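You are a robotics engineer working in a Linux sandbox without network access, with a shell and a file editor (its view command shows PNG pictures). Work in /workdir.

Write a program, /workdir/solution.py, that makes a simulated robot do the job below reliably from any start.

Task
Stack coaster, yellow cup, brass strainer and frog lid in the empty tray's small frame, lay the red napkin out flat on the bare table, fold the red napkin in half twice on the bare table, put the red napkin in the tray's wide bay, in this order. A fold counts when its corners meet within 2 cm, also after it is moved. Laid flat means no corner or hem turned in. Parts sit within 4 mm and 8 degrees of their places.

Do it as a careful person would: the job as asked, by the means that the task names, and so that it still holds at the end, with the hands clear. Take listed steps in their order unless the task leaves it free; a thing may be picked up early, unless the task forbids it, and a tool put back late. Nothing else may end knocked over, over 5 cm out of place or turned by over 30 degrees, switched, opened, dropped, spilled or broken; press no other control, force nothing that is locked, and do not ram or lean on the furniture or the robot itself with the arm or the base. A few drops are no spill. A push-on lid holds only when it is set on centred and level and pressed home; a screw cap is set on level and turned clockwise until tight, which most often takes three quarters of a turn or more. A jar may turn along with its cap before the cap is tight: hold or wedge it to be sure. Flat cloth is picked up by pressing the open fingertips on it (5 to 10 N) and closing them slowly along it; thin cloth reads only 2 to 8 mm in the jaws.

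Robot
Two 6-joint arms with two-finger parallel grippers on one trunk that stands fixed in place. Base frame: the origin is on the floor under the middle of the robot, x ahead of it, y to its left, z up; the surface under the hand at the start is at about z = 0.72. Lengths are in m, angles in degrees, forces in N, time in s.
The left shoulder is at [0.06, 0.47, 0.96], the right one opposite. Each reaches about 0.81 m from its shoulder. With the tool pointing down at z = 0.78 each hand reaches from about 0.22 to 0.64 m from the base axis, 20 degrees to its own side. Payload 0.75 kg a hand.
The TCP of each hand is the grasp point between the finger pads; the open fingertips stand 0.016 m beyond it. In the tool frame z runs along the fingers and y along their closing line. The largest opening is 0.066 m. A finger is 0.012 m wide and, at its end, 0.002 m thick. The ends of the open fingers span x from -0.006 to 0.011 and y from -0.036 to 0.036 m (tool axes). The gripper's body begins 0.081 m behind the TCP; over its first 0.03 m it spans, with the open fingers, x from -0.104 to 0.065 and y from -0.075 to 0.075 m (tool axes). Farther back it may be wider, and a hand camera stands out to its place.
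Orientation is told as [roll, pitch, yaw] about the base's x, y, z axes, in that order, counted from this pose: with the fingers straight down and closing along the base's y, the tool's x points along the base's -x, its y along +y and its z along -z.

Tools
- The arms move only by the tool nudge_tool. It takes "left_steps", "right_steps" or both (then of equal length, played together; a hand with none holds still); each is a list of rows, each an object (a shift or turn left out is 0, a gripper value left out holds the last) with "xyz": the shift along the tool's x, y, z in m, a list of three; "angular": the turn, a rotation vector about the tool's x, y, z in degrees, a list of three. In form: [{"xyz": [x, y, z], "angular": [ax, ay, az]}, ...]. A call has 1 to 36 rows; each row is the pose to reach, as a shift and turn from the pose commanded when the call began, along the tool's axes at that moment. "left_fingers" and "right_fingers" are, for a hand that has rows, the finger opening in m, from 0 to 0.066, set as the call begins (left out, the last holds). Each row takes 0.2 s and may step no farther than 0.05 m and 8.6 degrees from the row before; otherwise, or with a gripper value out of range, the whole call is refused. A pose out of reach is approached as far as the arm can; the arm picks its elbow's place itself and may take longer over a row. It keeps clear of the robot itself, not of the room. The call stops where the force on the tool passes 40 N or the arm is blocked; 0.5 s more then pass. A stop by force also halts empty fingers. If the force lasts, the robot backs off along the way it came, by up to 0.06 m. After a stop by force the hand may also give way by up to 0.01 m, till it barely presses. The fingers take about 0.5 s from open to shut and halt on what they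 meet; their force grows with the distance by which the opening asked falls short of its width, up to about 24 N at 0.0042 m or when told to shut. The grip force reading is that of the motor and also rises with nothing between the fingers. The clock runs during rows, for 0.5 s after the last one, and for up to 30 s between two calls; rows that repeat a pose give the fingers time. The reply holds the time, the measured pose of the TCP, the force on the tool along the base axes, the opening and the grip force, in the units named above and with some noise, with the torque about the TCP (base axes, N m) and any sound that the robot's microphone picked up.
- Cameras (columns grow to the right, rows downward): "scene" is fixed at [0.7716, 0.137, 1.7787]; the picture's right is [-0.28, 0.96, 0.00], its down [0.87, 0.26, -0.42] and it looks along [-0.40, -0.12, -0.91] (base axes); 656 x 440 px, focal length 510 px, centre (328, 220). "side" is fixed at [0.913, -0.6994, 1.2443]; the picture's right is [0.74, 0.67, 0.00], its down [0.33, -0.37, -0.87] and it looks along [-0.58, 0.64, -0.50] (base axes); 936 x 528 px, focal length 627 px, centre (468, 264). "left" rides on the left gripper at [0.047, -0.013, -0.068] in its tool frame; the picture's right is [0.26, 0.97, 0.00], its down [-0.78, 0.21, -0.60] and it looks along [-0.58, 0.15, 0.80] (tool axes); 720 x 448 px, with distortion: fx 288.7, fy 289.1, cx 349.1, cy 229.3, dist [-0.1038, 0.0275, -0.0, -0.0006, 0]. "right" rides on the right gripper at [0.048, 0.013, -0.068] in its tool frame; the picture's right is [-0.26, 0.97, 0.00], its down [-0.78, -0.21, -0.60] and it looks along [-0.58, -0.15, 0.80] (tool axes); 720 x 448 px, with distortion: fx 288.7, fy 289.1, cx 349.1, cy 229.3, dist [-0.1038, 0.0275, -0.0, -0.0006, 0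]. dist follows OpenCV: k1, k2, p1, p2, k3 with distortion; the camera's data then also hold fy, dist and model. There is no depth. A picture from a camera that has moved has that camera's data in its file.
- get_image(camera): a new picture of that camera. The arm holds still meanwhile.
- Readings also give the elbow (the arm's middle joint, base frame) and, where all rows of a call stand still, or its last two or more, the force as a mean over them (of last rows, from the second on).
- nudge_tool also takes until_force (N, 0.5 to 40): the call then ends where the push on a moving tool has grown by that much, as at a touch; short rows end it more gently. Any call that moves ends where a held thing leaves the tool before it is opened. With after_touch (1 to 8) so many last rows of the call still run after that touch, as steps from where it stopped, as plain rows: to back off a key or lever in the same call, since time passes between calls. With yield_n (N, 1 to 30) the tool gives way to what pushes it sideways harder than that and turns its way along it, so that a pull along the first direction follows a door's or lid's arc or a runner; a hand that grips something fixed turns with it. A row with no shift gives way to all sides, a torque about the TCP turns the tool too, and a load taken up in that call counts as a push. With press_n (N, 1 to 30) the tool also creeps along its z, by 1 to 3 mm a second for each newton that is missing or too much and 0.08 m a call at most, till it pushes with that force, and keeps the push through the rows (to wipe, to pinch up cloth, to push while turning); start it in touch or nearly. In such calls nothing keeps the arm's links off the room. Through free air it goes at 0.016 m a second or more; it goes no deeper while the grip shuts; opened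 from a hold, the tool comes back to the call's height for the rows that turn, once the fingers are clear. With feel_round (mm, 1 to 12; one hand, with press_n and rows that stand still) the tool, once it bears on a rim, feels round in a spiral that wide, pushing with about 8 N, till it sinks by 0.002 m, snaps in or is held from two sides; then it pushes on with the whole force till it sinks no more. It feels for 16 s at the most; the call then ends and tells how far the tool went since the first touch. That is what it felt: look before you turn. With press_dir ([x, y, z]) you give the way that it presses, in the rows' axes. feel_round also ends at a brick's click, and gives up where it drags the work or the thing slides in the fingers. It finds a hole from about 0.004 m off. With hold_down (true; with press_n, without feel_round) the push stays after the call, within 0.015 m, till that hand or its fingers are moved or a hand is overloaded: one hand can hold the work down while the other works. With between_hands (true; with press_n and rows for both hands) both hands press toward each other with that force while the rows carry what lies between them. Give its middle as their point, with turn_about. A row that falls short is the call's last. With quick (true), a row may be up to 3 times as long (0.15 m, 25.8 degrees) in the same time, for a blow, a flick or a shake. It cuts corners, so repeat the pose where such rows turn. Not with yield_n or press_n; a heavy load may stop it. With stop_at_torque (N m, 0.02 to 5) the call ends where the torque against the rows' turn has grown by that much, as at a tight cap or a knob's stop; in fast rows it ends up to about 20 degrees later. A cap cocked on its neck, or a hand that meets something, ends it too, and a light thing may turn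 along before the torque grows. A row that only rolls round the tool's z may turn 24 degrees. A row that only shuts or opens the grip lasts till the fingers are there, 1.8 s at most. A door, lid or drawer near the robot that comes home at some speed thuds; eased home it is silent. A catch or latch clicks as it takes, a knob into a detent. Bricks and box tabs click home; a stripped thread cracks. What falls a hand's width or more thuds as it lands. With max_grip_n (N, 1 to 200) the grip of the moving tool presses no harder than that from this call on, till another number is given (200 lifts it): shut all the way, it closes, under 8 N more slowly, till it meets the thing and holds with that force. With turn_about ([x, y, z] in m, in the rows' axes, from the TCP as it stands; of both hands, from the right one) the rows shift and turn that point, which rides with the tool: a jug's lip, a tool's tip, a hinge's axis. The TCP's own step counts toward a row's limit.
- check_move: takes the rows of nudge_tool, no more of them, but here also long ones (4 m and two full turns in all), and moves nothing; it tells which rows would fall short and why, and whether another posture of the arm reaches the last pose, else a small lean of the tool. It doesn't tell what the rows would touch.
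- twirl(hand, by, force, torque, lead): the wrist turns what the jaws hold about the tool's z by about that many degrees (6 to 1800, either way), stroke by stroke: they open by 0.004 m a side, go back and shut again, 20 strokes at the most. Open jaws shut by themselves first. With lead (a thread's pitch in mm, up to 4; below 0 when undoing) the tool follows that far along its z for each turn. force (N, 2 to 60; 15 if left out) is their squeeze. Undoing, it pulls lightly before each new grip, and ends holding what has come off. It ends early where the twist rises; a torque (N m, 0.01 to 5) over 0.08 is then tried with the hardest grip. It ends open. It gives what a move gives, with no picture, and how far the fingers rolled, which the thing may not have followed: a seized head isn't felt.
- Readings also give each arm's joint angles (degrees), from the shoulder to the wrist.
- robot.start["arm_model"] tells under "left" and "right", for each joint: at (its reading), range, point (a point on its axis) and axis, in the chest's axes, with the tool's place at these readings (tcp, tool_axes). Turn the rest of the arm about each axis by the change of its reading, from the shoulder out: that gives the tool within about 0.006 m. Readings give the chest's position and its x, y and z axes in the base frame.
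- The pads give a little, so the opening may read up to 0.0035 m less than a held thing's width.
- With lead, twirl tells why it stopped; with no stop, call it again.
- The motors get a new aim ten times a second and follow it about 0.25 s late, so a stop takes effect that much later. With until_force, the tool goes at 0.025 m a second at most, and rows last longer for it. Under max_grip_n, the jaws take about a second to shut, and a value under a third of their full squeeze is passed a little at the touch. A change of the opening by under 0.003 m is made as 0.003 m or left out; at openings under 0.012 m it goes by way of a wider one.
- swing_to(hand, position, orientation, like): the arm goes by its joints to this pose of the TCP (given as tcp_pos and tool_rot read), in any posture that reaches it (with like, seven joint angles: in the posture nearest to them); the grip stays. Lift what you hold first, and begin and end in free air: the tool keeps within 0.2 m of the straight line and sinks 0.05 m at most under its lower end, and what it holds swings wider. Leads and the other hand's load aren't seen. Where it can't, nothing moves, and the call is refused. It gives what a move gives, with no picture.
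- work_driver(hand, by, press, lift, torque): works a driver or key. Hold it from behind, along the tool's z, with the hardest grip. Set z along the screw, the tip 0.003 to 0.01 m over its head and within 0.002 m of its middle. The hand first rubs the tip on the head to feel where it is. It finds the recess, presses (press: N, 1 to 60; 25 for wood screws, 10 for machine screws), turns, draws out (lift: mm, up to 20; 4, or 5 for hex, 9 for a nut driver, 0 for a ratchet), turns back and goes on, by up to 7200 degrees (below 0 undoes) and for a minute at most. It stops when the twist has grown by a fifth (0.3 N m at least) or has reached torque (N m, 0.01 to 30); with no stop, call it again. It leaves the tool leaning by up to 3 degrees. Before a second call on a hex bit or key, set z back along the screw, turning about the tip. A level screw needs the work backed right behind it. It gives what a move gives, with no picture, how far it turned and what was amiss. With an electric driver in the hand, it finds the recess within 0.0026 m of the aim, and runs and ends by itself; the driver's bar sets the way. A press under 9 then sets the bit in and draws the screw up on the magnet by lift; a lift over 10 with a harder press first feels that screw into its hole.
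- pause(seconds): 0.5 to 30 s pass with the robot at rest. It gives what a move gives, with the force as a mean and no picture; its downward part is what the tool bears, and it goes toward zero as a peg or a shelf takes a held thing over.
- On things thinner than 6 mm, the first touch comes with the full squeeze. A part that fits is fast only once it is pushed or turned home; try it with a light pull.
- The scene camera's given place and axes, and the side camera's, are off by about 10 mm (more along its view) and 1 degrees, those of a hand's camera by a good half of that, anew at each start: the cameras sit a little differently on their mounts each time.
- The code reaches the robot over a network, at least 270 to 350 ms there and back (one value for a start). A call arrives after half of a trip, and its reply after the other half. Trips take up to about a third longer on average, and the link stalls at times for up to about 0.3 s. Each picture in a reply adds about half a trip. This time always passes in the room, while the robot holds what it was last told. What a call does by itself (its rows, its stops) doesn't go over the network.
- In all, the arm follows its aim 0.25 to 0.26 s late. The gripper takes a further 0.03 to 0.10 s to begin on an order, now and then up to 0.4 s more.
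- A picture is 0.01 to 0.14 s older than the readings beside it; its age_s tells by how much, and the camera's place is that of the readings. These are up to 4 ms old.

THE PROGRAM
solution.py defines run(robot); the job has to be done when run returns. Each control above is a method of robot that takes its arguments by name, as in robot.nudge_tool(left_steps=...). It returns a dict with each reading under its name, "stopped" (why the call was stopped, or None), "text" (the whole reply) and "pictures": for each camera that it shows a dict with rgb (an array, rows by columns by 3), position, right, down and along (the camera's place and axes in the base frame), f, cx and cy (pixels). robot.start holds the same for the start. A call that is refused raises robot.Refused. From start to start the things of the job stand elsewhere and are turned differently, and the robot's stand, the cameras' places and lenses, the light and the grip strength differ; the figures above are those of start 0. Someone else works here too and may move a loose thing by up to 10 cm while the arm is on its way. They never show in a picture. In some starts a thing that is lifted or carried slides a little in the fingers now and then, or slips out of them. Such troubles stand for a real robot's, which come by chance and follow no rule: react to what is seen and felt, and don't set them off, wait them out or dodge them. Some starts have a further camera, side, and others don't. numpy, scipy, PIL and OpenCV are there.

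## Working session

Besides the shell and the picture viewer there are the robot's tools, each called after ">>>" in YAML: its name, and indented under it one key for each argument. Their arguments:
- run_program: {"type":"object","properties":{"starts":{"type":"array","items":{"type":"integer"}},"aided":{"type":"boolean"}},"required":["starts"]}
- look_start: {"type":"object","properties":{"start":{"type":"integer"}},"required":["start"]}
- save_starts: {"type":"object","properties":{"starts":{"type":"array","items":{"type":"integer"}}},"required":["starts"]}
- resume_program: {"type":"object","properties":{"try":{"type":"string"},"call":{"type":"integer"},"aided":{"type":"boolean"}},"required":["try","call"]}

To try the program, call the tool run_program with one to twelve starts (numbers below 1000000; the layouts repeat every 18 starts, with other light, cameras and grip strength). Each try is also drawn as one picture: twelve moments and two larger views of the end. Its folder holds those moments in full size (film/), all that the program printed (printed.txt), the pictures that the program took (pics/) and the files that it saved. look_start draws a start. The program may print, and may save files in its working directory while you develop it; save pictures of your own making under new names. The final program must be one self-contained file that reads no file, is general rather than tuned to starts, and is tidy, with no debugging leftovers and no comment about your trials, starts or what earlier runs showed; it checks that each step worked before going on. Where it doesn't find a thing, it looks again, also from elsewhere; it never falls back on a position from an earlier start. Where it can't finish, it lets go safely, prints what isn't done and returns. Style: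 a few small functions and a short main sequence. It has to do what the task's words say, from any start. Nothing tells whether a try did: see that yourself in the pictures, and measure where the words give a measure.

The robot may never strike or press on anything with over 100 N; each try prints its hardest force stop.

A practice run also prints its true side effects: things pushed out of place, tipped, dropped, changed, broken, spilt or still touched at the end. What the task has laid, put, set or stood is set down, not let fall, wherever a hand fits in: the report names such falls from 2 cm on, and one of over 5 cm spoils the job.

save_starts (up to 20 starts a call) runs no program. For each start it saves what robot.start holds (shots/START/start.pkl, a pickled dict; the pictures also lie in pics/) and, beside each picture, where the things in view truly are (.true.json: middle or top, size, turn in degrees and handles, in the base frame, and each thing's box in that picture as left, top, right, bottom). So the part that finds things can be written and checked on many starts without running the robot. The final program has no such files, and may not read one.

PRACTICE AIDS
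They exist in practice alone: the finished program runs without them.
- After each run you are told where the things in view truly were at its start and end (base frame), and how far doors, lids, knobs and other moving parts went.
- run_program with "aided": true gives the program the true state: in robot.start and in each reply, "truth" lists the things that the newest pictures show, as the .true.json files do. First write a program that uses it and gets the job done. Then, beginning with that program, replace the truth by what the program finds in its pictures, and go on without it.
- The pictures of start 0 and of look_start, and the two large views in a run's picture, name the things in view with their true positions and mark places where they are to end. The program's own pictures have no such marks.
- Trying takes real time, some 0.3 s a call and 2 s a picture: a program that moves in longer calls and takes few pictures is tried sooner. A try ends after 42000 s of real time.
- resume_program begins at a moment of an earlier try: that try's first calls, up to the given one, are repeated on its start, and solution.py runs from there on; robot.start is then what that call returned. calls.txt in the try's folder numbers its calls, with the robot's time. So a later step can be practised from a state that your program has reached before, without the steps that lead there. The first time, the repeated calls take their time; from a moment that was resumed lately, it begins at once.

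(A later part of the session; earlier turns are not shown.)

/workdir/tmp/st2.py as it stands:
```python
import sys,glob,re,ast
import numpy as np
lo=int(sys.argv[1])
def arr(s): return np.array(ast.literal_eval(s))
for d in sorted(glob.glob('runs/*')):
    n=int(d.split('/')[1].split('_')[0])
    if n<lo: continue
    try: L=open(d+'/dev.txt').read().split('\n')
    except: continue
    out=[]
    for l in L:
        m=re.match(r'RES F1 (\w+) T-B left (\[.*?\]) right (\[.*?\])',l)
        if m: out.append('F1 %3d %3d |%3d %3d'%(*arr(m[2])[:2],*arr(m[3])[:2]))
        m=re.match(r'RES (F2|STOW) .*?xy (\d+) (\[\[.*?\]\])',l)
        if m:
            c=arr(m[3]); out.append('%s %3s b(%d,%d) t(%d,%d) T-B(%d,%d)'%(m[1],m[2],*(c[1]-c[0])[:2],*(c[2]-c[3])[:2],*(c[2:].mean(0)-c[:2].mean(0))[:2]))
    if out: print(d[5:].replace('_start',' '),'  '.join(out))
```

```bash
cd /workdir; cp -r src bak/src_223; python3 tmp/st2.py 222; python3 tmp/st4.py 222
```

```text
222 252 F1   9   6 |  4   6  F2  16 b(10,5) t(-4,5) T-B(5,9)  STOW  33 b(-6,19) t(3,3) T-B(-9,21)
222 253 F1   5  11 |  7   9  F2  36 b(5,9) t(7,36) T-B(3,-3)  STOW  16 b(4,7) t(5,5) T-B(0,10)
222 255 F1   9   9 |  6  14  F2  12 b(9,5) t(-10,6) T-B(-3,0)  STOW  20 b(-3,12) t(14,-4) T-B(-11,-2)
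222 256 F1  10  11 | 11  14  F2  19 b(6,13) t(10,-2) T-B(9,3)  STOW  16 b(1,16) t(10,3) T-B(-5,-2)
222 258 F1   6   6 |  4  13  F2  14 b(8,5) t(-12,9) T-B(2,-2)  STOW  13 b(1,7) t(2,6) T-B(-5,-5)
222 260 F1   6   9 |  7  10  F2  18 b(6,9) t(-6,5) T-B(-1,11)  STOW 256 b(-5,5) t(15,-23) T-B(61,237)
222 261 F1   5   5 | -4  20  F2  68 b(5,5) t(-3,18) T-B(5,-56)  STOW  84 b(4,4) t(-19,6) T-B(-23,-78)
222 262 F1  35  -5 |  7  -8  F2  50 b(35,-7) t(0,14) T-B(-2,-37)  STOW 153 b(81,99) t(68,54) T-B(-11,-50)
222 263 F1   4  12 |  8  11  F2  11 b(4,11) t(-9,4) T-B(3,0)  STOW  75 b(-4,29) t(-12,-14) T-B(6,52)
223 264 F1   7   6 |  9  12  F2  19 b(6,7) t(-12,10) T-B(3,-10)  STOW  24 b(4,8) t(0,10) T-B(0,-15)
223 265 F1   4   9 |  4  12  F2  33 b(5,10) t(-4,8) T-B(12,-22)  STOW  22 b(-4,14) t(-1,9) T-B(-2,-10)
223 266 F1   4  13 |  4  11  F2  19 b(7,9) t(2,6) T-B(-3,11)  STOW  11 b(-1,11) t(2,8) T-B(-3,0)
223 267 F1   1   6 | -9   9  F2  31 b(4,-1) t(-26,9) T-B(5,-19)  STOW 115 b(-13,44) t(-12,-10) T-B(-4,88)
223 268 F1   4   6 |  3   9  F2  13 b(4,7) t(-5,3) T-B(8,3)  STOW  34 b(-12,28) t(3,2) T-B(-9,17)
223 269 F1  -5  13 |  4  14  F2  17 b(1,12) t(-4,2) T-B(0,-10)  STOW  25 b(0,11) t(1,5) T-B(-5,-17)
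223 270 F1  10   5 |  5  10  F2  11 b(11,3) t(-7,6) T-B(3,4)  STOW  12 b(7,4) t(3,4) T-B(-3,8)
223 271 F1  -3 -20 |-11 -11  F2  35 b(-4,-20) t(-25,20) T-B(-8,10)  STOW  42 b(1,-30) t(-3,30) T-B(-24,-6)
223 272 F1   4  17 |  8  19  F2  16 b(2,15) t(2,-3) T-B(2,7)  STOW  23 b(-6,22) t(3,0) T-B(-5,1)
223 273 F1   7   8 |  6   8  F2  23 b(7,4) t(-5,14) T-B(11,-11)  STOW  21 b(1,4) t(0,11) T-B(-2,-13)
223 274 F1  14   6 |  7   8  F2  28 b(9,4) t(-7,11) T-B(-20,0)  STOW  26 b(2,10) t(3,10) T-B(-20,-4)
223 275 F1  38  10 |  6   3
run | sides l r | leans | before | lands | n | width | moved | hang z | span | F1
223 268 270 273| 10  15|133 136 135 139|lr     1 17 17| 10 -13  14 -10|28 28 32 39|233|  4   6   3   9
223 273 271 272|-15  20|135 136 137 135|lr     1 16 21| 12 -13  13 -12|33 33 37 38|257|  7   8   6   8
222 252 267 273|  5  15|131 136 134 139|lr     1 17 17| 10  -9  12 -12|30 27 29 34|241|  9   6   4   6
223 270 267 271|  5  15|130 136 135 136|lr     1 18 16| 13 -10  15  -8|30 25 30 30|240| 10   5   5  10
222 253 269 276|-15  20|134 135 138 138|lr     3 19  0| 16 -10  -9 -10|37 36 25 27|255|  5  11   7   9
222 260 273 272| -5  15|135 137 137 135|lr     2 19  0| 15 -11  -5  -6|31 28 30 36|249|  6   9   7  10
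223 265 272 271| 10  15|135 136 134 136|lrrr   2 18  0| 13 -14   1  -5|38 39 27 31|238|  4   9   4  12
223 267 264 267|  0  15|130 134 134 134|llr    1 20 38| 12 -12  11 -10|36 38 33 47|239|  1   6  -9   9
222 258 270 271| 15  15|134 136 135 136|lr     1 17 19| 11 -15  13 -12|25 26 35 38|238|  6   6   4  13
222 263 269 271|-15  20|131 137 133 138|lr     1 15 19|  7 -13  21  -7|26 24 28 28|250|  4  12   8  11
223 266 274 271| 15  15|137 136 136 135|lr     1 22 20| 15 -17  13 -14|25 26 35 39|239|  4  13   4  11
223 269 269 272| 15  15|131 138 133 139|lrrr   1 18 22| 10 -14  12 -15|37 45 31 33|236| -5  13   4  14
223 264 271 276| -5  35|132 138 133 142|lrr    1 17 17| 13 -10  15 -16|30 27 34 34|247|  7   6   9  12
222 255 273 272|-10  15|138 135 137 135|lr     1 14 20| 13 -12  14 -12|35 33 34 33|255|  9   9   6  14
223 274 268 273|  5  15|133 135 138 135|lr     2  0 17| -8  -7  16 -11|29 25 32 34|238| 14   6   7   8
222 256 266 260|  5  15|133 134 133 126|llr    2  0 16|-11  -8  11  -5|31 27 44 39|234| 10  11  11  14
223 271 274 263| 10  15|136 138 136 127|rll    1 19 19| 10 -17   3 -16|26 31 20 41|239| -3 -20 -11 -11
222 261 269 263|  0  15|133 135 133 129|lr     1 17 20| 13  -8  15 -13|33 36 32 43|244|  5   5  -4  20
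223 272 273 264| 15  15|134 138 135 129|lrrr   1 16 16| 26 -15  11 -12|33 29 34 36|233|  4  17   8  19
222 262 270 259| 10  15|135 136 135 124|lr     2 18  0| 15 -13  -9  -6|65 36 32 30|243| 35  -5   7  -8
223 275 269 264| 15  15|136 133 137 127|lr     1 12 16| 21   0   8 -13|38 30 37 45|234| 38  10   6   3
```

```bash
cd /workdir; cat src/f_cloth.py src/h_fold.py
```

```text
# ---------------------------------------------------------------- seeing and gripping the napkin

SIDE = 0.268                 # length of a hem as it lies
HOLD = 0.121                 # half the distance between two hands that hold a hem by its corners
SWEEP = 0.057                # finger opening with which a corner is swept up
CREEP = 0.0035               # how far pressed fingertips slide away from the shoulder

Corner = namedtuple("Corner", "tip inward angle")


class Outline:
    """The napkin's outline in a square area of a picture, taken to lie at a height over the table."""

    def __init__(self, view, middle, half, height=0.003):
        cell = max(0.0007, half / 280)
        points = grid(middle[:2] - half, middle[:2] + half, cell, height)
        tints, seen = view.from_above(points)
        red = ndimage.binary_opening(seen & (tints[..., 0] - tints[..., 1] > (.2 if isinstance(view.mount, Arm) else .4)))
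        hidden = cv2.morphologyEx(red.astype(np.uint8), cv2.MORPH_CLOSE, np.ones((61, 61))) * ~seen
        rims = cv2.findContours(red | hidden, cv2.RETR_EXTERNAL, cv2.CHAIN_APPROX_NONE)[0]
        rim = max(rims, key=cv2.contourArea, default=np.zeros((1, 1, 2), np.int32))
        column, row = rim[:, 0].T
        run = np.r_[0, np.cumsum(norm(np.diff(points[row, column], axis=0)))]
        even = np.searchsorted(run, np.arange(0, run[-1] + 1e-6, 0.001)).clip(0, len(run) - 1)
        self.rim = points[row, column][even]
        self.real = ndimage.binary_erosion(seen, iterations=4)[row, column][even]
        self.area = cv2.contourArea(rim) * cell ** 2
        self.middle = points[cv2.fillPoly(np.zeros(red.shape, np.uint8), [rim], 1) > 0].mean(0)

    def tips(self, span=22, widest=125):
        """Its corners anticlockwise, as judged over span mm of the rim."""
        back, ahead = (unit(np.roll(self.rim, step, 0) - self.rim) for step in (span, -span))
        sharp = np.where(np.cross(ahead, back)[:, 2] > 0, dot(back, ahead), -1) + 1e-9 * np.arange(len(back))
        peaks = (sharp == ndimage.maximum_filter1d(sharp, 2 * span, mode="wrap")) & (sharp > np.cos(np.radians(widest)))
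        found = []
        for index in np.flatnonzero(peaks & ndimage.minimum_filter1d(self.real, span, mode="wrap")):
            near, inward = np.take(self.rim, index + np.arange(-6, 7), 0, mode="wrap"), back[index] + ahead[index]
            found.append(Corner(near[np.argmin(near @ inward)], heading(inward), np.degrees(np.arccos(sharp[index]))))
        return found

    def tip_near(self, point, within, **options):
        """The corner that is nearest to a point, or None."""
        near = [corner for corner in self.tips(**options) if norm((corner.tip - point)[:2]) < within]
        return min(near, key=lambda corner: norm((corner.tip - point)[:2]), default=None)

    def farthest(self, corner, way):
        """The point of the rim near a corner that lies farthest along a way; None if that is out of sight."""
        near = norm((self.rim - corner)[:, :2]) < .045
        index = np.argmax(self.rim @ way + near)
        return self.rim[index] if near[index] and self.real[index] else None

    def squared(self, corner, ways):
        """Where the two outermost edges near a corner would meet, given the ways out across them; None if hidden."""
        tip = self.farthest(corner, ways.sum(0))
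        if tip is None:
            return None
        beyond = (self.rim[self.real & (norm(self.rim - tip) < .03)] - tip) @ ways.T
        return at_height(tip + beyond.max(0) @ ways, 0)

    def fills(self, length, width, slack):
        """Whether it is about a rectangle of this size."""
        size = sorted(cv2.minAreaRect(self.rim[:, :2].astype(np.float32))[1])
        return np.allclose(size, [width, length], atol=slack) and self.area > (.92 - 6 * slack) * size[0] * size[1]

    def corners(self):
        """Its outermost points near left, near right, far right and far left."""
        yaw = wrap(cv2.minAreaRect(self.rim[:, :2].astype(np.float32))[2], 90)
        return np.array([self.rim[np.argmax(self.rim @ toward(yaw + 135 + 90 * k))] for k in range(4)])


def overview(rig, height=0.003):
    """The napkin's outline in the scene picture."""
    return Outline(look_over(rig), np.array([rig.room.edge + .2, TRAY.place[1] - .3]), 0.5, height)


def pinch_pose(tip, inward, bite, yaw, lean):
    """The fingertips on the table either side of a corner, reaching in from its tip as far as the bite."""
    pose = hand_pose([0, 0, 0], yaw, lean)
    end = apply(pose, np.outer(np.linspace(-.006, .011, 18), [1, 0, 0]))
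    low = end[:, 2].min()
    return shifted(pose, at_height(tip + toward(inward) * (bite - max(end[end[:, 2] < low + .003] @ toward(inward))), -low))


def stance(rig, arm, tip, inward):
    """What the hand's easiest pinch of a corner costs, and its pose."""
    bite, best = (P.get('bl', .025), P.get('cl', 35)) if arm is rig.left else (P.get('br', .017), 10)
    options = np.array(list(product(range(-30, 31, 5), range(-20, 51, 5))))
    poses = np.array([pinch_pose(tip, inward, bite, inward + turn_, lean) for turn_, lean in options])
    over = rig.room.arm_strain(arm, poses, SWEEP)[1].max(1)
    brink = poses[:, 0, 3] - np.abs(poses[:, 0, 1]) * SWEEP / 2 < rig.room.edge
    costs = np.abs(options - [0, best]) @ [2, 1] + 3000 * np.maximum(over + .003, 0) + NO_WAY * (brink | (over > .005))
    return costs.min(), poses[costs.argmin()]


def cheapest(rig, arm, options, width):
    """Of these poses, each with a cost, the best one that the arm can take."""
    over = rig.room.arm_strain(arm, np.array([pose for _, pose in options]), width)[1].max(1)
    return options[np.argmin([cost for cost, _ in options] + 1e4 * np.maximum(over + .008, 0))][1]


def has_cloth(*arms):
    return all(.0006 < arm.width < .012 for arm in arms)


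def viewpoint(rig, arm, point, yaw, lean, away):
    """A pose in reach, at about this heading and lean, from which the hand sees a point on the table."""
    return cheapest(rig, arm, [(abs(aside) + more, aimed(at_height(point, 0), yaw + aside, lean + more, away))
                               for aside in range(-40, 41, 10) for more in range(0, 46, 5)], OPEN)


def close_up(rig, arm, tip, inward):
    """Looks at a corner with the hand, and returns where its tip truly is; None if it is not there."""
    yaw = heading(stance(rig, arm, tip, inward)[1][:3, 1]) - 90
    for lean, away in ((-5, .08), (15, .12)):
        rig.travel({arm: viewpoint(rig, arm, tip, yaw, lean, away)}, over=.1, grip=SWEEP)
        if corner := Outline(rig.look(arm), tip, .07).tip_near(tip, .03, widest=140):
            return corner
    return None


def sweep(rig, arm, goal):
    """Sets the open fingertips on the table and shuts them on the cloth between them."""
    aim = {arm: shifted(goal, toward(heading(arm.shoulder - goal[:3, 3])) * CREEP)}
    rig.steer(lifted(aim, .03), give=(0.003, 10, 10, 5), grip=SWEEP, max_grip_n=200)
    rig.lower(aim, hover=.014, within=.002)
    rig.press(arm, 6, 3)
    arm.floor = np.clip(arm.tip[2] - goal[2, 3] + .001, -.005, .002)
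    DBG('pressed', arm, goal)
    for force in (6, 4, 3):
        if arm.width > .012:
            rig.press(arm, force, 2, grip=0)
    return has_cloth(arm)


def pinch_corner(rig, arm, corner):
    """Takes a corner of a single layer by its tip."""
    found = close_up(rig, arm, corner.tip, corner.inward)
    cost, goal = stance(rig, arm, (found or corner).tip, corner.inward)
    return found and cost < NO_WAY and sweep(rig, arm, goal)


def edge_pose(point, yaw, lean):
    """A hand with the lowest part of its fingertips on a point."""
    return hand_pose(point, yaw, lean) @ frame(position=[-.0025 - .0085 * np.clip(lean / 8, -1, 1), 0, 0])


def touch(rig, arm, point, width, force):
    """Presses the fingertips on the cloth."""
    goal = {arm: cheapest(rig, arm, [(lean, edge_pose(at_height(point, .004), heading(point - arm.shoulder), lean))
                                     for lean in range(0, 46, 5)], width)}
    rig.travel(lifted(goal, .03), over=.09, grip=width)
    rig.move(goal, speed=0.04, free=False)
    rig.press(arm, force, 3)


def tow(rig, point, by, width=.04):
    """Draws the fingertips along the table, and the cloth with them unless it is held."""
    arm = min(rig.arms, key=lambda arm: norm(point + by / 2 - arm.shoulder) + (arm.tip[2] < TABLE + .015))
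    touch(rig, arm, point, width, 3)
    rig.steer({arm: shifted(arm.pose, by + unit(by) * .01)}, give=LEVEL, speed=0.05, **arm.pressing(3))
    rig.steer(lifted(now([arm]), .05), give=FREE)


def let_go(rig, arms, width=0.045):
    """Opens and lifts those of the hands that are not wide open."""
    if arms := [arm for arm in arms if arm.width < .063]:
        rig.stay(arms, grip=width)
        rig.steer(lifted(now(arms), .05), give=FREE, speed=0.08)




# ---------------------------------------------------------------- the first fold
# The hands pinch both ends of the napkin's middle line and lift it by them. Then they draw it toward the robot
# and down, so that the two hanging halves come to lie on each other.
P = {}

RIDGE = (0.001, 20, 6, 3)    # how readily hands yield that hold this line
HEMS = ([0, 3], [1, 2])      # near and far corner of the left and the right hem
# Stations of the draw: distance from its end, height, and tilt of the hands.
DRAW = [(.215, .15, 10), (.21, .128, 10), (.16, .105, 12), (.11, .083, 17), (.055, .055, 25), (0, .02, 35)]


def radial(arm, point, line):
    """The heading along a line that points away from the arm's shoulder."""
    outward = heading(point - arm.shoulder)
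    return outward + wrap(line - outward, 180)


def hem_axes(corners, hem):
    """The directions along a hem, and out of the cloth there."""
    near, far = corners[hem]
    along = unit(far - near)
    return along, np.cross(along, UP) * np.sign(np.cross(along, UP) @ (near - corners.mean(0)))


def hem_ends(outlines, corners, hem):
    """Both ends of a hem, each in the outline for its corner; None where hidden."""
    along, out = hem_axes(corners, hem)
    return [outlines[k].farthest(corners[k], way * along + .3 * out) for k, way in zip(hem, (-1, 1))]


def corner_outlines(rig, corners):
    """The napkin's outline at each corner, as the hand on that side sees it from above."""
    outlines, line = {}, heading(corners[0] - corners[1])
    for pair in zip(*HEMS):
        rig.travel({arm: aimed(at_height(corners[k], 0), radial(arm, corners.mean(0), line), 0, .09)
                    for arm, k in zip(rig.arms, pair)}, over=.07, grip=.06)
        for arm, k in zip(rig.arms, pair):
            outlines[k] = Outline(rig.look(arm), .6 * corners[k] + .4 * corners.mean(0), .14)
    return outlines


def hem_middle(whole, outlines, corners, hem):
    """The point that is to be pinched on a hem; None if the hem is not where it was."""
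    (along, out), ends = hem_axes(corners, hem), hem_ends(outlines, corners, hem)
    if any(end is None for end in ends):
        return None
    quarter = max(norm(ends[1] - ends[0]), .26) / 4
    middle = ends[1] - along * (quarter + .069) if hem == HEMS[0] else ends[0] + along * (quarter + .0675)
    rim = np.vstack([whole.rim] + [outlines[k].rim[outlines[k].real] for k in hem]) - middle
    rim = rim[(np.abs(rim @ along) < .03) & (np.abs(rim @ out) < .035)]
    if len(rim) < 30:
        return None
    return at_height(middle + out * (np.median(rim @ out) - .014), .002)


def line_grips(rig, points, width):
    """Both hands' poses on two points: in reach, clear of each other and leaning inward a little."""
    leans, line = np.arange(-50, 51, 5), heading(points[0] - points[1])
    picks = np.indices((len(leans), len(leans))).reshape(2, -1)
    poses = {arm: np.array([edge_pose(point, radial(arm, np.mean(points, 0), line), lean) for lean in leans])[pick]
             for arm, point, pick in zip(rig.arms, points, picks)}
    strain = rig.room.strain(poses, dict.fromkeys(poses, width + .008), rig.arms).max(1)
    best = np.argmin(((leans[picks] - 15) ** 2).sum(0) / 1e6 + strain)
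    DBG('grips', leans[picks[:, best]], strain[best], points)
    return {arm: poses[arm][best] for arm in poses} if strain[best] < Room.MARGIN else None


def bear_down(rig, shifts, grip=None, force=None):
    """Presses the hands on the table while their fingertips swing along it, about the point where the arm gives."""
    swings = {arm: np.r_[shift[:2], 0, np.cross(shift, UP) / .28] for arm, shift in shifts.items()}
    down = -unit(sum(arm.pose[2, :3] for arm in shifts))
    rig.send({arm: [arm.row(nudged(arm.sent, swing * share)) for share in (.5, 1, 1)] for arm, swing in swings.items()},
             grip, {"press_n": force or P.get('f1', 4), "press_dir": down.tolist()})


def ease_off(rig, arms):
    """Raises pressed hands until their fingertips just leave the table."""
    pressed = now(arms)
    for _ in range(8):
        if low := {arm: pose for arm, pose in pressed.items() if arm.tip[2] < pose[2, 3] + .0007}:
            rig.move(lifted(low, .0025))
    DBG('eased', pressed)


def land(rig, arm, goal):
    """Presses the open fingertips on the cloth, again and again until they are centred on the goal."""
    aim, inward = goal, unit((arm.shoulder - goal[:3, 3]) * [1, 1, 0])
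    for attempt in range(3):
        for height in (.05, .03)[not attempt:]:
            rig.move(lifted({arm: aim}, height))
        rig.move({arm: aim}, speed=0.04, free=False)
        bear_down(rig, {arm: inward * .0056})
        miss = (arm.tip - goal[:3, 3]) * [1, 1, 0]
        DBG('land', arm, goal)
        if abs(miss @ goal[:3, 1]) < .002 and norm(miss) < .0045:
            break
        aim = shifted(aim, -.55 * miss)


def pinch_line(rig, goals, taut, width):
    """Shuts both hands on the cloth while they draw it taut, so that one straight ridge rises between them."""
    rig.travel(lifted(goals, .04), over=.06, give=RIDGE, grip=width, max_grip_n=200)
    DBG('before', goals, width)
    for arm in sorted(goals, key=lambda arm: goals[arm][0, 3]):
        land(rig, arm, goals[arm])
    DBG('stage', goals, width)
    for grip, share in zip(P.get('grips', (.75, .5)), P.get('pulls', (0, 0))):
        shifts = {arm: (taut[arm] - goal)[:3, 3] * share + goal[:3, 1] * ((goal[:3, 3] - arm.tip) @ goal[:3, 1]) * .8
                  for arm, goal in goals.items()}
        bear_down(rig, shifts, grip * width)
        DBG('stage', goals, width)
    if P.get('rise', 1):
        ease_off(rig, rig.arms)
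    rig.stay(rig.arms, grip=0)


def pinch_middle(rig):
    """Pinches the napkin's middle line, anew if it slips, and pulls it taut.

    Returns the poses of the hands as if they held it so on the table, or None.
    """
    for width in P.get('w1', .033) + np.array([0, .003, .006]):
        outline = overview(rig)
        corners = outline.corners()
        outlines = corner_outlines(rig, corners)
        points = [hem_middle(outline, outlines, corners, hem) for hem in HEMS]
        if any(point is None for point in points) or not (goals := line_grips(rig, points, width)):
            continue
        line = points[0] - points[1]
        pull = unit(line) * np.clip(P.get('taut', .26) - norm(line), .01, .03) / 2
        held = {arm: shifted(goals[arm], pull * side) for arm, side in zip(rig.arms, (1, -1))}
        pinch_line(rig, goals, held, width)
        if has_cloth(*rig.arms):
            rig.steer(lifted(now(rig.arms), .015), lifted(held, .03), give=RIDGE, speed=0.06)
            DBG('trial')
            if has_cloth(*rig.arms):
                return held
            rig.steer(lifted(goals, .002), give=RIDGE, speed=0.05, free=False)
        bear_down(rig, {arm: 0 * UP for arm in rig.arms}, width)
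        let_go(rig, rig.arms, width)
    return None


def carried(held, place, yaw, tilt):
    """The hands that hold a line, moved so that it lies at a place across a heading, and tilted toward that."""
    left, right = (pose[:3, 3] for pose in held.values())
    motion = level(place, yaw) @ np.linalg.inv(level(at_height((left + right) / 2, 0), heading(left - right) - 90))
    return {arm: tilted(motion @ pose, yaw, tilt) for arm, pose in held.items()}


def draw_stations(held, end):
    return [carried(held, end + [ahead, 0, height], 0, tilt) for ahead, height, tilt in DRAW]


def draw_ends(rig):
    """Points where the draw can end, each with a cost: best with a gap to the dish, and in reach of the left hand."""
    x = max(rig.room.edge + .016, .305)
    low, high = lane(rig.room, x, SIDE / 2 + .012)
    ends = [at_height([x + ahead, aside], 0)
            for aside in np.linspace(max(low, -.1), max(min(high, .12), low), 13) for ahead in (0, .012, .025)]
    return [(abs(end[1] - max(.045, low + .07)) + abs(end[0] - .33) + 4 * max(norm((end - rig.left.shoulder)[:2]) - .55, 0), end)
            for end in ends]


def easiest_end(rig, held):
    """The end of the draw for which the hands have to turn aside least."""
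    def cost(option):
        stations = fill(draw_stations(held, option[1]), 0.04, 12)
        eased, strain = rig.ease(stations, RIDGE)
        twist = max(norm(gap(planned[arm], poses[arm])[1][::2]) for planned, poses in zip(stations, eased) for arm in held)
        return option[0] + 15 * strain + .2 * twist

    return min(draw_ends(rig), key=cost)[1]


def draw_down(rig, held):
    """Lifts the pinched line, draws the napkin down toward the robot and lets go."""
    line = rig.left.tip - rig.right.tip
    (ahead, height, tilt), yaw, end = DRAW[0], wrap(heading(line) - 90), easiest_end(rig, held)
    first, last = at_height(rig.right.tip + line / 2, height), end + [ahead, 0, height]
    rig.steer(lifted(held, height - .005), give=RIDGE, speed=0.08)
    rig.steer(*[carried(held, first + (last - first) * share ** 2, yaw * (1 - share), tilt * share)
                for share in (.25, .5, .75, 1)], give=RIDGE, speed=0.1)
    DBG('hang')
    rig.steer(*draw_stations(held, end)[1:], give=RIDGE, speed=0.06)
    DBG('down', end)
    rig.stay(rig.arms, grip=.025)
    rig.steer({arm: shifted(arm.pose, [-.012, 0, .03]) for arm in rig.arms}, speed=0.05)
    rig.steer(lifted(now(rig.arms), .05), give=FREE)


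def fold_once(rig):
    """Folds the flat napkin in half. True if it then lies as a neat strip."""
    held = pinch_middle(rig)
    if not held:
        return False
    draw_down(rig, held)
    return overview(rig).fills(.283, .143, .018)
```

```bash
cd /workdir; cat src/h_turn.py src/i_main.py; cat dev/x44.py 2>/dev/null | head -80
```

```text
# ---------------------------------------------------------------- the second fold, and stowing
# One hand lifts an end of the folded napkin a little by its crease. The other one passes a finger under the raised
# hem and along it to the open corner. So it takes all layers there by their faces, flat and in line.

# Stations of that finger: shares of its depth and of the hem, height and share of its roll; and height of the crease.
SLIDE = [(-.9, 1, .03, 1, .05), (-.3, 1, .014, 1, .05), (.95, 1, .004, 1, .05), (1, 1, .028, 1, .05), (1, .45, .02, .5, .04), (1, 0, .014, 0, .025)]


class End:
    """The right (side 1) or left end of the folded napkin. Its axes run into the cloth, to the crease and up."""

    def __init__(self, corner, yaw, side, opposite=None):
        self.corner, self.yaw, self.side, self.opposite = at_height(corner, 0), yaw, side, opposite
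        self.axes = np.array([toward(yaw), toward(yaw + 90 * side), UP])

    def at(self, *offset):
        return self.corner + np.array(offset) @ self.axes

    def sight(self, view):
        """Puts the open corner where a picture shows it. False if it does not."""
        corner = Outline(view, self.corner, .08, .006).squared(self.corner, -self.axes[:2])
        DBG('sight', self, corner)
        self.corner = self.corner if corner is None else corner
        return corner is not None

    def crease_hand(self, tip, share):
        """The hand that holds the crease, after a share of the turn."""
        return tilted(hand_pose(tip, self.yaw + 190 + 135 * share), self.yaw - 125, 32)

    def corner_hand(self, tip, tilt, lean, roll=0):
        """The hand that holds the open corner, tilted into the cloth, leaning and rolled away from the crease."""
        return tilted(hand_pose(tip, self.yaw - (90 + roll) * self.side, lean), self.yaw, tilt)


def standing(pose, width, point):
    """The tilted hand, opened to a width, with the middle of its lower fingertip just over a point."""
    edge = apply(pose, [[x, -np.sign(pose[2, 1]) * (width / 2 + .002), 0] for x in (-.006, .011)])
    return shifted(pose, point - np.r_[edge.mean(0)[:2], edge[:, 2].min()])


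def pinch_crease(rig, arm, end, guess, along):
    """Pins the layers near the crease's end with one fingertip, and rolls the crease up against it with the other."""
    width, tilt = P.get('w', .036), P.get('tilt', 6) if end.side < 0 else 6
    rig.travel({arm: viewpoint(rig, arm, guess, end.yaw + 180, 20, .09)}, grip=width, max_grip_n=200)
    crease = Outline(rig.look(arm), guess, .07, .006).squared(guess, end.axes[:2] * [[-1], [1]])
    if crease is None:
        return False
    DBG('crease', end, crease)
    goal = cheapest(rig, arm, [(abs(lean - 20), standing(tilted(hand_pose(crease, end.yaw + 180, lean), end.yaw - 90 * end.side, tilt),
                                                         width, crease + [along, .012, .002] @ end.axes))
                               for lean in range(5, 51, 5)], width)
    rig.steer({arm: shifted(goal, UP * .03)})
    rig.lower({arm: goal}, hover=.012, within=.003)
    for grip in (width, .026, .016, P.get('rise2', 0)):
        bear_down(rig, {arm: 0 * UP}, grip, P.get('fm', 5))
        DBG('closing', arm)
    if grip:
        ease_off(rig, [arm])
        rig.stay([arm], grip=0)
    DBG('pinched', end, arm)
    return has_cloth(arm)


def take_corner(rig, arm, lifter, end, bite):
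    """Raises the pinched crease, slides a finger in under it and on to the open corner, and shuts the hand there."""
    def raised(height):
        return {lifter: shifted(pinch, [0, -height ** 2 / .22, height] @ end.axes)}

    slit = P.get('slit', .006) if end.side > 0 else P.get('slit3', .016)

    def slide(tilt, lean, back, roll):
        run = (lifter.tip - end.corner) @ end.axes[1] - bite
        return [{arm: standing(end.corner_hand(end.corner, tilt, lean - back * rolled, roll * rolled), OPEN if into < 1 else slit,
                               end.at(into * bite, bite - .005 + run * share, height))} | raised(crease)
                for into, share, height, rolled, crease in SLIDE]

    pinch = tilted(lifter.pose, end.yaw - 90 * end.side, max(30 - np.degrees(abs(lifter.pose[2, 1])), 0))
    rig.steer(raised(.03), raised(.05), speed=0.05)
    if not (end.sight(rig.look(arm)) and has_cloth(lifter)):
        rig.steer(raised(.015), speed=0.05)
        return False
    way = min((slide(*angles) for angles in product((57, 53, 49, 45), (10, -5), (0, 12, 24), (0, 15, 30))),
              key=lambda way: max(rig.strain(way), .002))
    for part, grip in ((way[:2], None), (way[2:3], None), ([{arm: way[3][arm]}], slit), (way[4:], None)):
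        rig.steer(*part, give=(.001, 5, 10, 10), speed=0.05, grip=grip)
        DBG('slide', end, arm)
    end.bite, end.span = end.axes @ (arm.tip - end.corner), (pinch[:3, 3] - arm.tip) @ end.axes[1]
    end.ear = bite + .006
    rig.stay([arm], grip=0)
    return has_cloth(arm, lifter)


def slip_off(rig, arm):
    """Opens the hand a little and draws it back along its fingers."""
    rig.stay([arm], grip=.024)
    rig.steer({arm: arm.pose @ frame(position=-UP * .05)}, give=FREE, speed=0.06)


def take_end(rig, side, along, bite, thickness):
    """Takes an end of the folded napkin in both hands, anew while layers are missing. Returns the end, or None."""
    lifter, taker = rig.arms[::side]
    for least in (thickness, 0, 0):
        corners = overview(rig).corners()
        crease, corner, opposite = corners[[1, 2, 3] if side > 0 else [0, 3, 2]]
        end = End(corner, heading(side * np.array([1, -1, -1, 1]) @ corners), side, opposite)
        DBG('end', end)
        rig.travel({taker: end.corner_hand(end.at(-.03, -.01, .085), 30, 0)}, grip=OPEN, max_grip_n=200)
        taken = pinch_crease(rig, lifter, end, crease, along) and take_corner(rig, taker, lifter, end, bite)
        DBG('taken', end, taken)
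        if taken and taker.width > least:
            return end
        for arm in (taker, lifter):
            slip_off(rig, arm)
    return None


def turn_over(rig, end):
    """Draws the strip along by its held end, turns that over like a page and lays it on the other end.

    How high the end is lifted sets the length of the upper half. If that is short, it drags the lower corner along.
    """
    def hands(angle, radius):
        ray, share = [-np.cos(np.radians(angle)), 0, np.sin(np.radians(angle))] @ far.axes, angle / 180
        tip = far.at(-SIDE / 2, end.bite[1] - P.get('out', 0) * share, .004) + ray * radius
        return {rig.left: far.crease_hand(tip + far.axes[1] * (end.span - .002 - .002 * share) + ray * (end.ear - .008) * share, share),
                rig.right: far.corner_hand(tip, 60 - 50 * share, 10)}

    def swing(*stations):
        rig.steer(*[hands(*station) for station in stations], give=(.002, 15, 20, 15), speed=0.06)
        view, lower, before = rig.look(rig.right), End(far.corner, -90, -1), far.corner
        view.clear[:, :int(view.project(rig.right.tip)[0]) + 10] = 0
        lower.sight(view)
        far.corner = lower.corner
        DBG('far', far)
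        return far.corner[1] - before[1]

    x, y, _ = end.opposite
    clear = DISH.place[1] + .085 * np.abs(toward(DISH.yaw)).sum()
    far, lift, reach = End([x, min(max(clear + SIDE / 2 + .01, (x - .42) / 2), y)], 90, 1), SIDE / 2 - end.ear - P.get('lift', .012), SIDE / 2 - end.ear - P.get('reach', .009)
    first = hands(25, .09)
    ahead = far.axes[0] * max(rig.right.tip[1] - first[rig.right][1, 3] - .04, 0)
    rig.steer({arm: shifted(first[arm], ahead) for arm in rig.arms}, give=(.002, 15, 20, 15), speed=0.06, free=False)
    swing((25, .09), (60, .08))
    for attempt in range(3):
        swing((90, lift), (120, lift - .005))
        dragged = swing((145, reach), (165, reach))
        if dragged < .005:
            break
        swing((130, lift - .015))
        lift += dragged / 2
    rig.steer(hands(P.get('last', 174), reach), give=(.002, 15, 20, 15), speed=0.04, free=False)
    DBG('far', far)
    smooth_off(rig, rig.arms, far.axes[0])


def smooth_off(rig, arms, way):
    """Lets go of corners that stand up between the fingers, and wipes them down along a way."""
    rig.stay(arms, grip=P.get('op', .026))
    DBG('off', arms[-1])
    rig.steer({arm: shifted(arm.pose, way * P.get('wipe', .045) + UP * .004) for arm in arms}, give=(.002, 15, 20, 15), speed=0.04)
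    DBG('off', arms[-1])
    rig.steer(lifted(now(arms), .07), give=FREE)


def fold_again(rig):
    """Folds the strip in half."""
    end = take_end(rig, 1, P.get('along2', .025), P.get('bite2', .029), 0)
    if not end:
        return False
    turn_over(rig, end)
    return overview(rig).fills(.145, .14, .018)


def fold_napkin(rig):
    """Lays the napkin out and folds it twice; begins anew if a fold does not come out."""
    for attempt in range(P.get('tries', 3)):
        lay_out(rig)
        if fold_once(rig) and fold_again(rig):
            return
        let_go(rig, rig.arms)
    raise Trouble("the corners do not meet")


# Stations of the hand that lays the folded napkin down: x, y and height from its middle, lean and tilt.
STAND = [(-.005, -.07, .19, 30, 0), (-.005, -.074, .15, 30, 5), (.012, -.055, .122, 20, 15), (.02, -.012, .095, 13, 28),
         (.024, .018, .058, 12, 38), (.032, .028, .03, 12, 40), (.044, .032, .02, 12, 40)]


def make_room(rig):
    """Draws the folded napkin away from the stack, if a hand would not fit between them."""
    corners = overview(rig).corners()
    by = corners[[0, 3], 1].mean() - TRAY.place[1] + .3
    if by > .015:
        tow(rig, corners[1:3].mean(0) + [0, .035, 0], toward(-90) * by)


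def stow(rig):
    """Lifts the folded napkin by its open corner, stands it on its fold in the tray's wide bay and lays it down."""
    def hand(place, x, y, height, lean, tilt):
        return {rig.left: place @ tilted(hand_pose([x, y, height], 0, lean), -90, tilt)}

    make_room(rig)
    end = take_end(rig, -1, P.get('along3', .04), P.get('bite3', .035), P.get('thick', .00225))
    if not end:
        raise Trouble("cannot pick up the folded napkin")
    slip_off(rig, rig.right)
    park(rig, [rig.right])
    here, bay = level(end.at(.07, .07, 0), end.yaw + 90), TRAY.pose @ frame(position=[0, .044, .006])
    rig.steer(*[hand(here, *station) for station in ((.04, .03, .07, 15, 32), (.01, .02, .13, 25, 15), (-.02, .03, .19, 30, 0))], speed=0.08)
    DBG('carry', 'up')
    rig.travel(hand(bay, 0, -.02, .28, 30, 0), over=.29, give=HELD, speed=0.12)
    for way in (STAND[:2], STAND[2:4], STAND[4:]):
        rig.steer(*[hand(bay, *station) for station in way], give=(.002, 15, 20, 15), speed=0.07)
        DBG('carry', 'lay')
    slip_off(rig, rig.left)
    DBG('off', rig.left)
    if not overview(rig).fills(.145, .14, .03):
        raise Trouble("the napkin has come unfolded")


def DBG(*a):
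    pass


# ---------------------------------------------------------------- the job

def withdraw(rig):
    """Sets down whatever the hands still hold, and takes them clear."""
    for arm in rig.arms:
        if .0006 < arm.width < .059:
            floor = rig.room.top_near(arm.tip, .03) + .003
            rig.move({arm: shifted(arm.pose, UP * min(0, floor - arm.tip[2]))}, speed=0.04, free=False, until_force=10)
            rig.stay([arm], grip=OPEN)
            rig.move(lifted(now([arm]), .06), speed=0.06)
    park(rig)


def run(robot):
    rig = Rig(robot)
    steps = {"find the things": survey,
             **{f"stack the {part.name}": partial(stack, part=part) for part in PARTS},
             "lay out and fold the napkin": fold_napkin,
             "put the napkin in the tray": stow}
    try:
        for name in list(steps):
            steps[name](rig)
            del steps[name]
    except Trouble as trouble:
        print(f"Not done: {'; '.join(steps)}. Reason: {trouble}.")
        with suppress(Trouble):
            withdraw(rig)
def run(robot):
    P.update(popq() if robot.start['t']>1 else variant(robot)); log('RES P',P)
    R,rig,tag,X=begin(robot,P.get('force')); HAS.update(rig=rig,o1=X.get('o1'))
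    try:
        if tag is None:
            survey(rig)
            for p in PARTS: stack(rig,p)
            park(rig); rig.look(); log('RES final',[trel(p)[:2] for p in PARTS]); sv('stacked'); tag='stacked'
        if tag in('stacked','laid'): lay_out(rig); fold_once(rig); tag='t1'
        if tag=='t1':
            if not overview(rig).fills(.283,.143,.035): raise Trouble('F1')
            fold_again(rig)
            if not overview(rig).fills(.145,.14,.04): raise Trouble('F2')
        try: stow(rig)
        finally: look_over(rig); h_stow(0,rig)
    except Trouble as e: log('RES Trouble',e); tc()
    except Exception: log('RES Error',traceback.format_exc()[-600:])
    dump(R)
```

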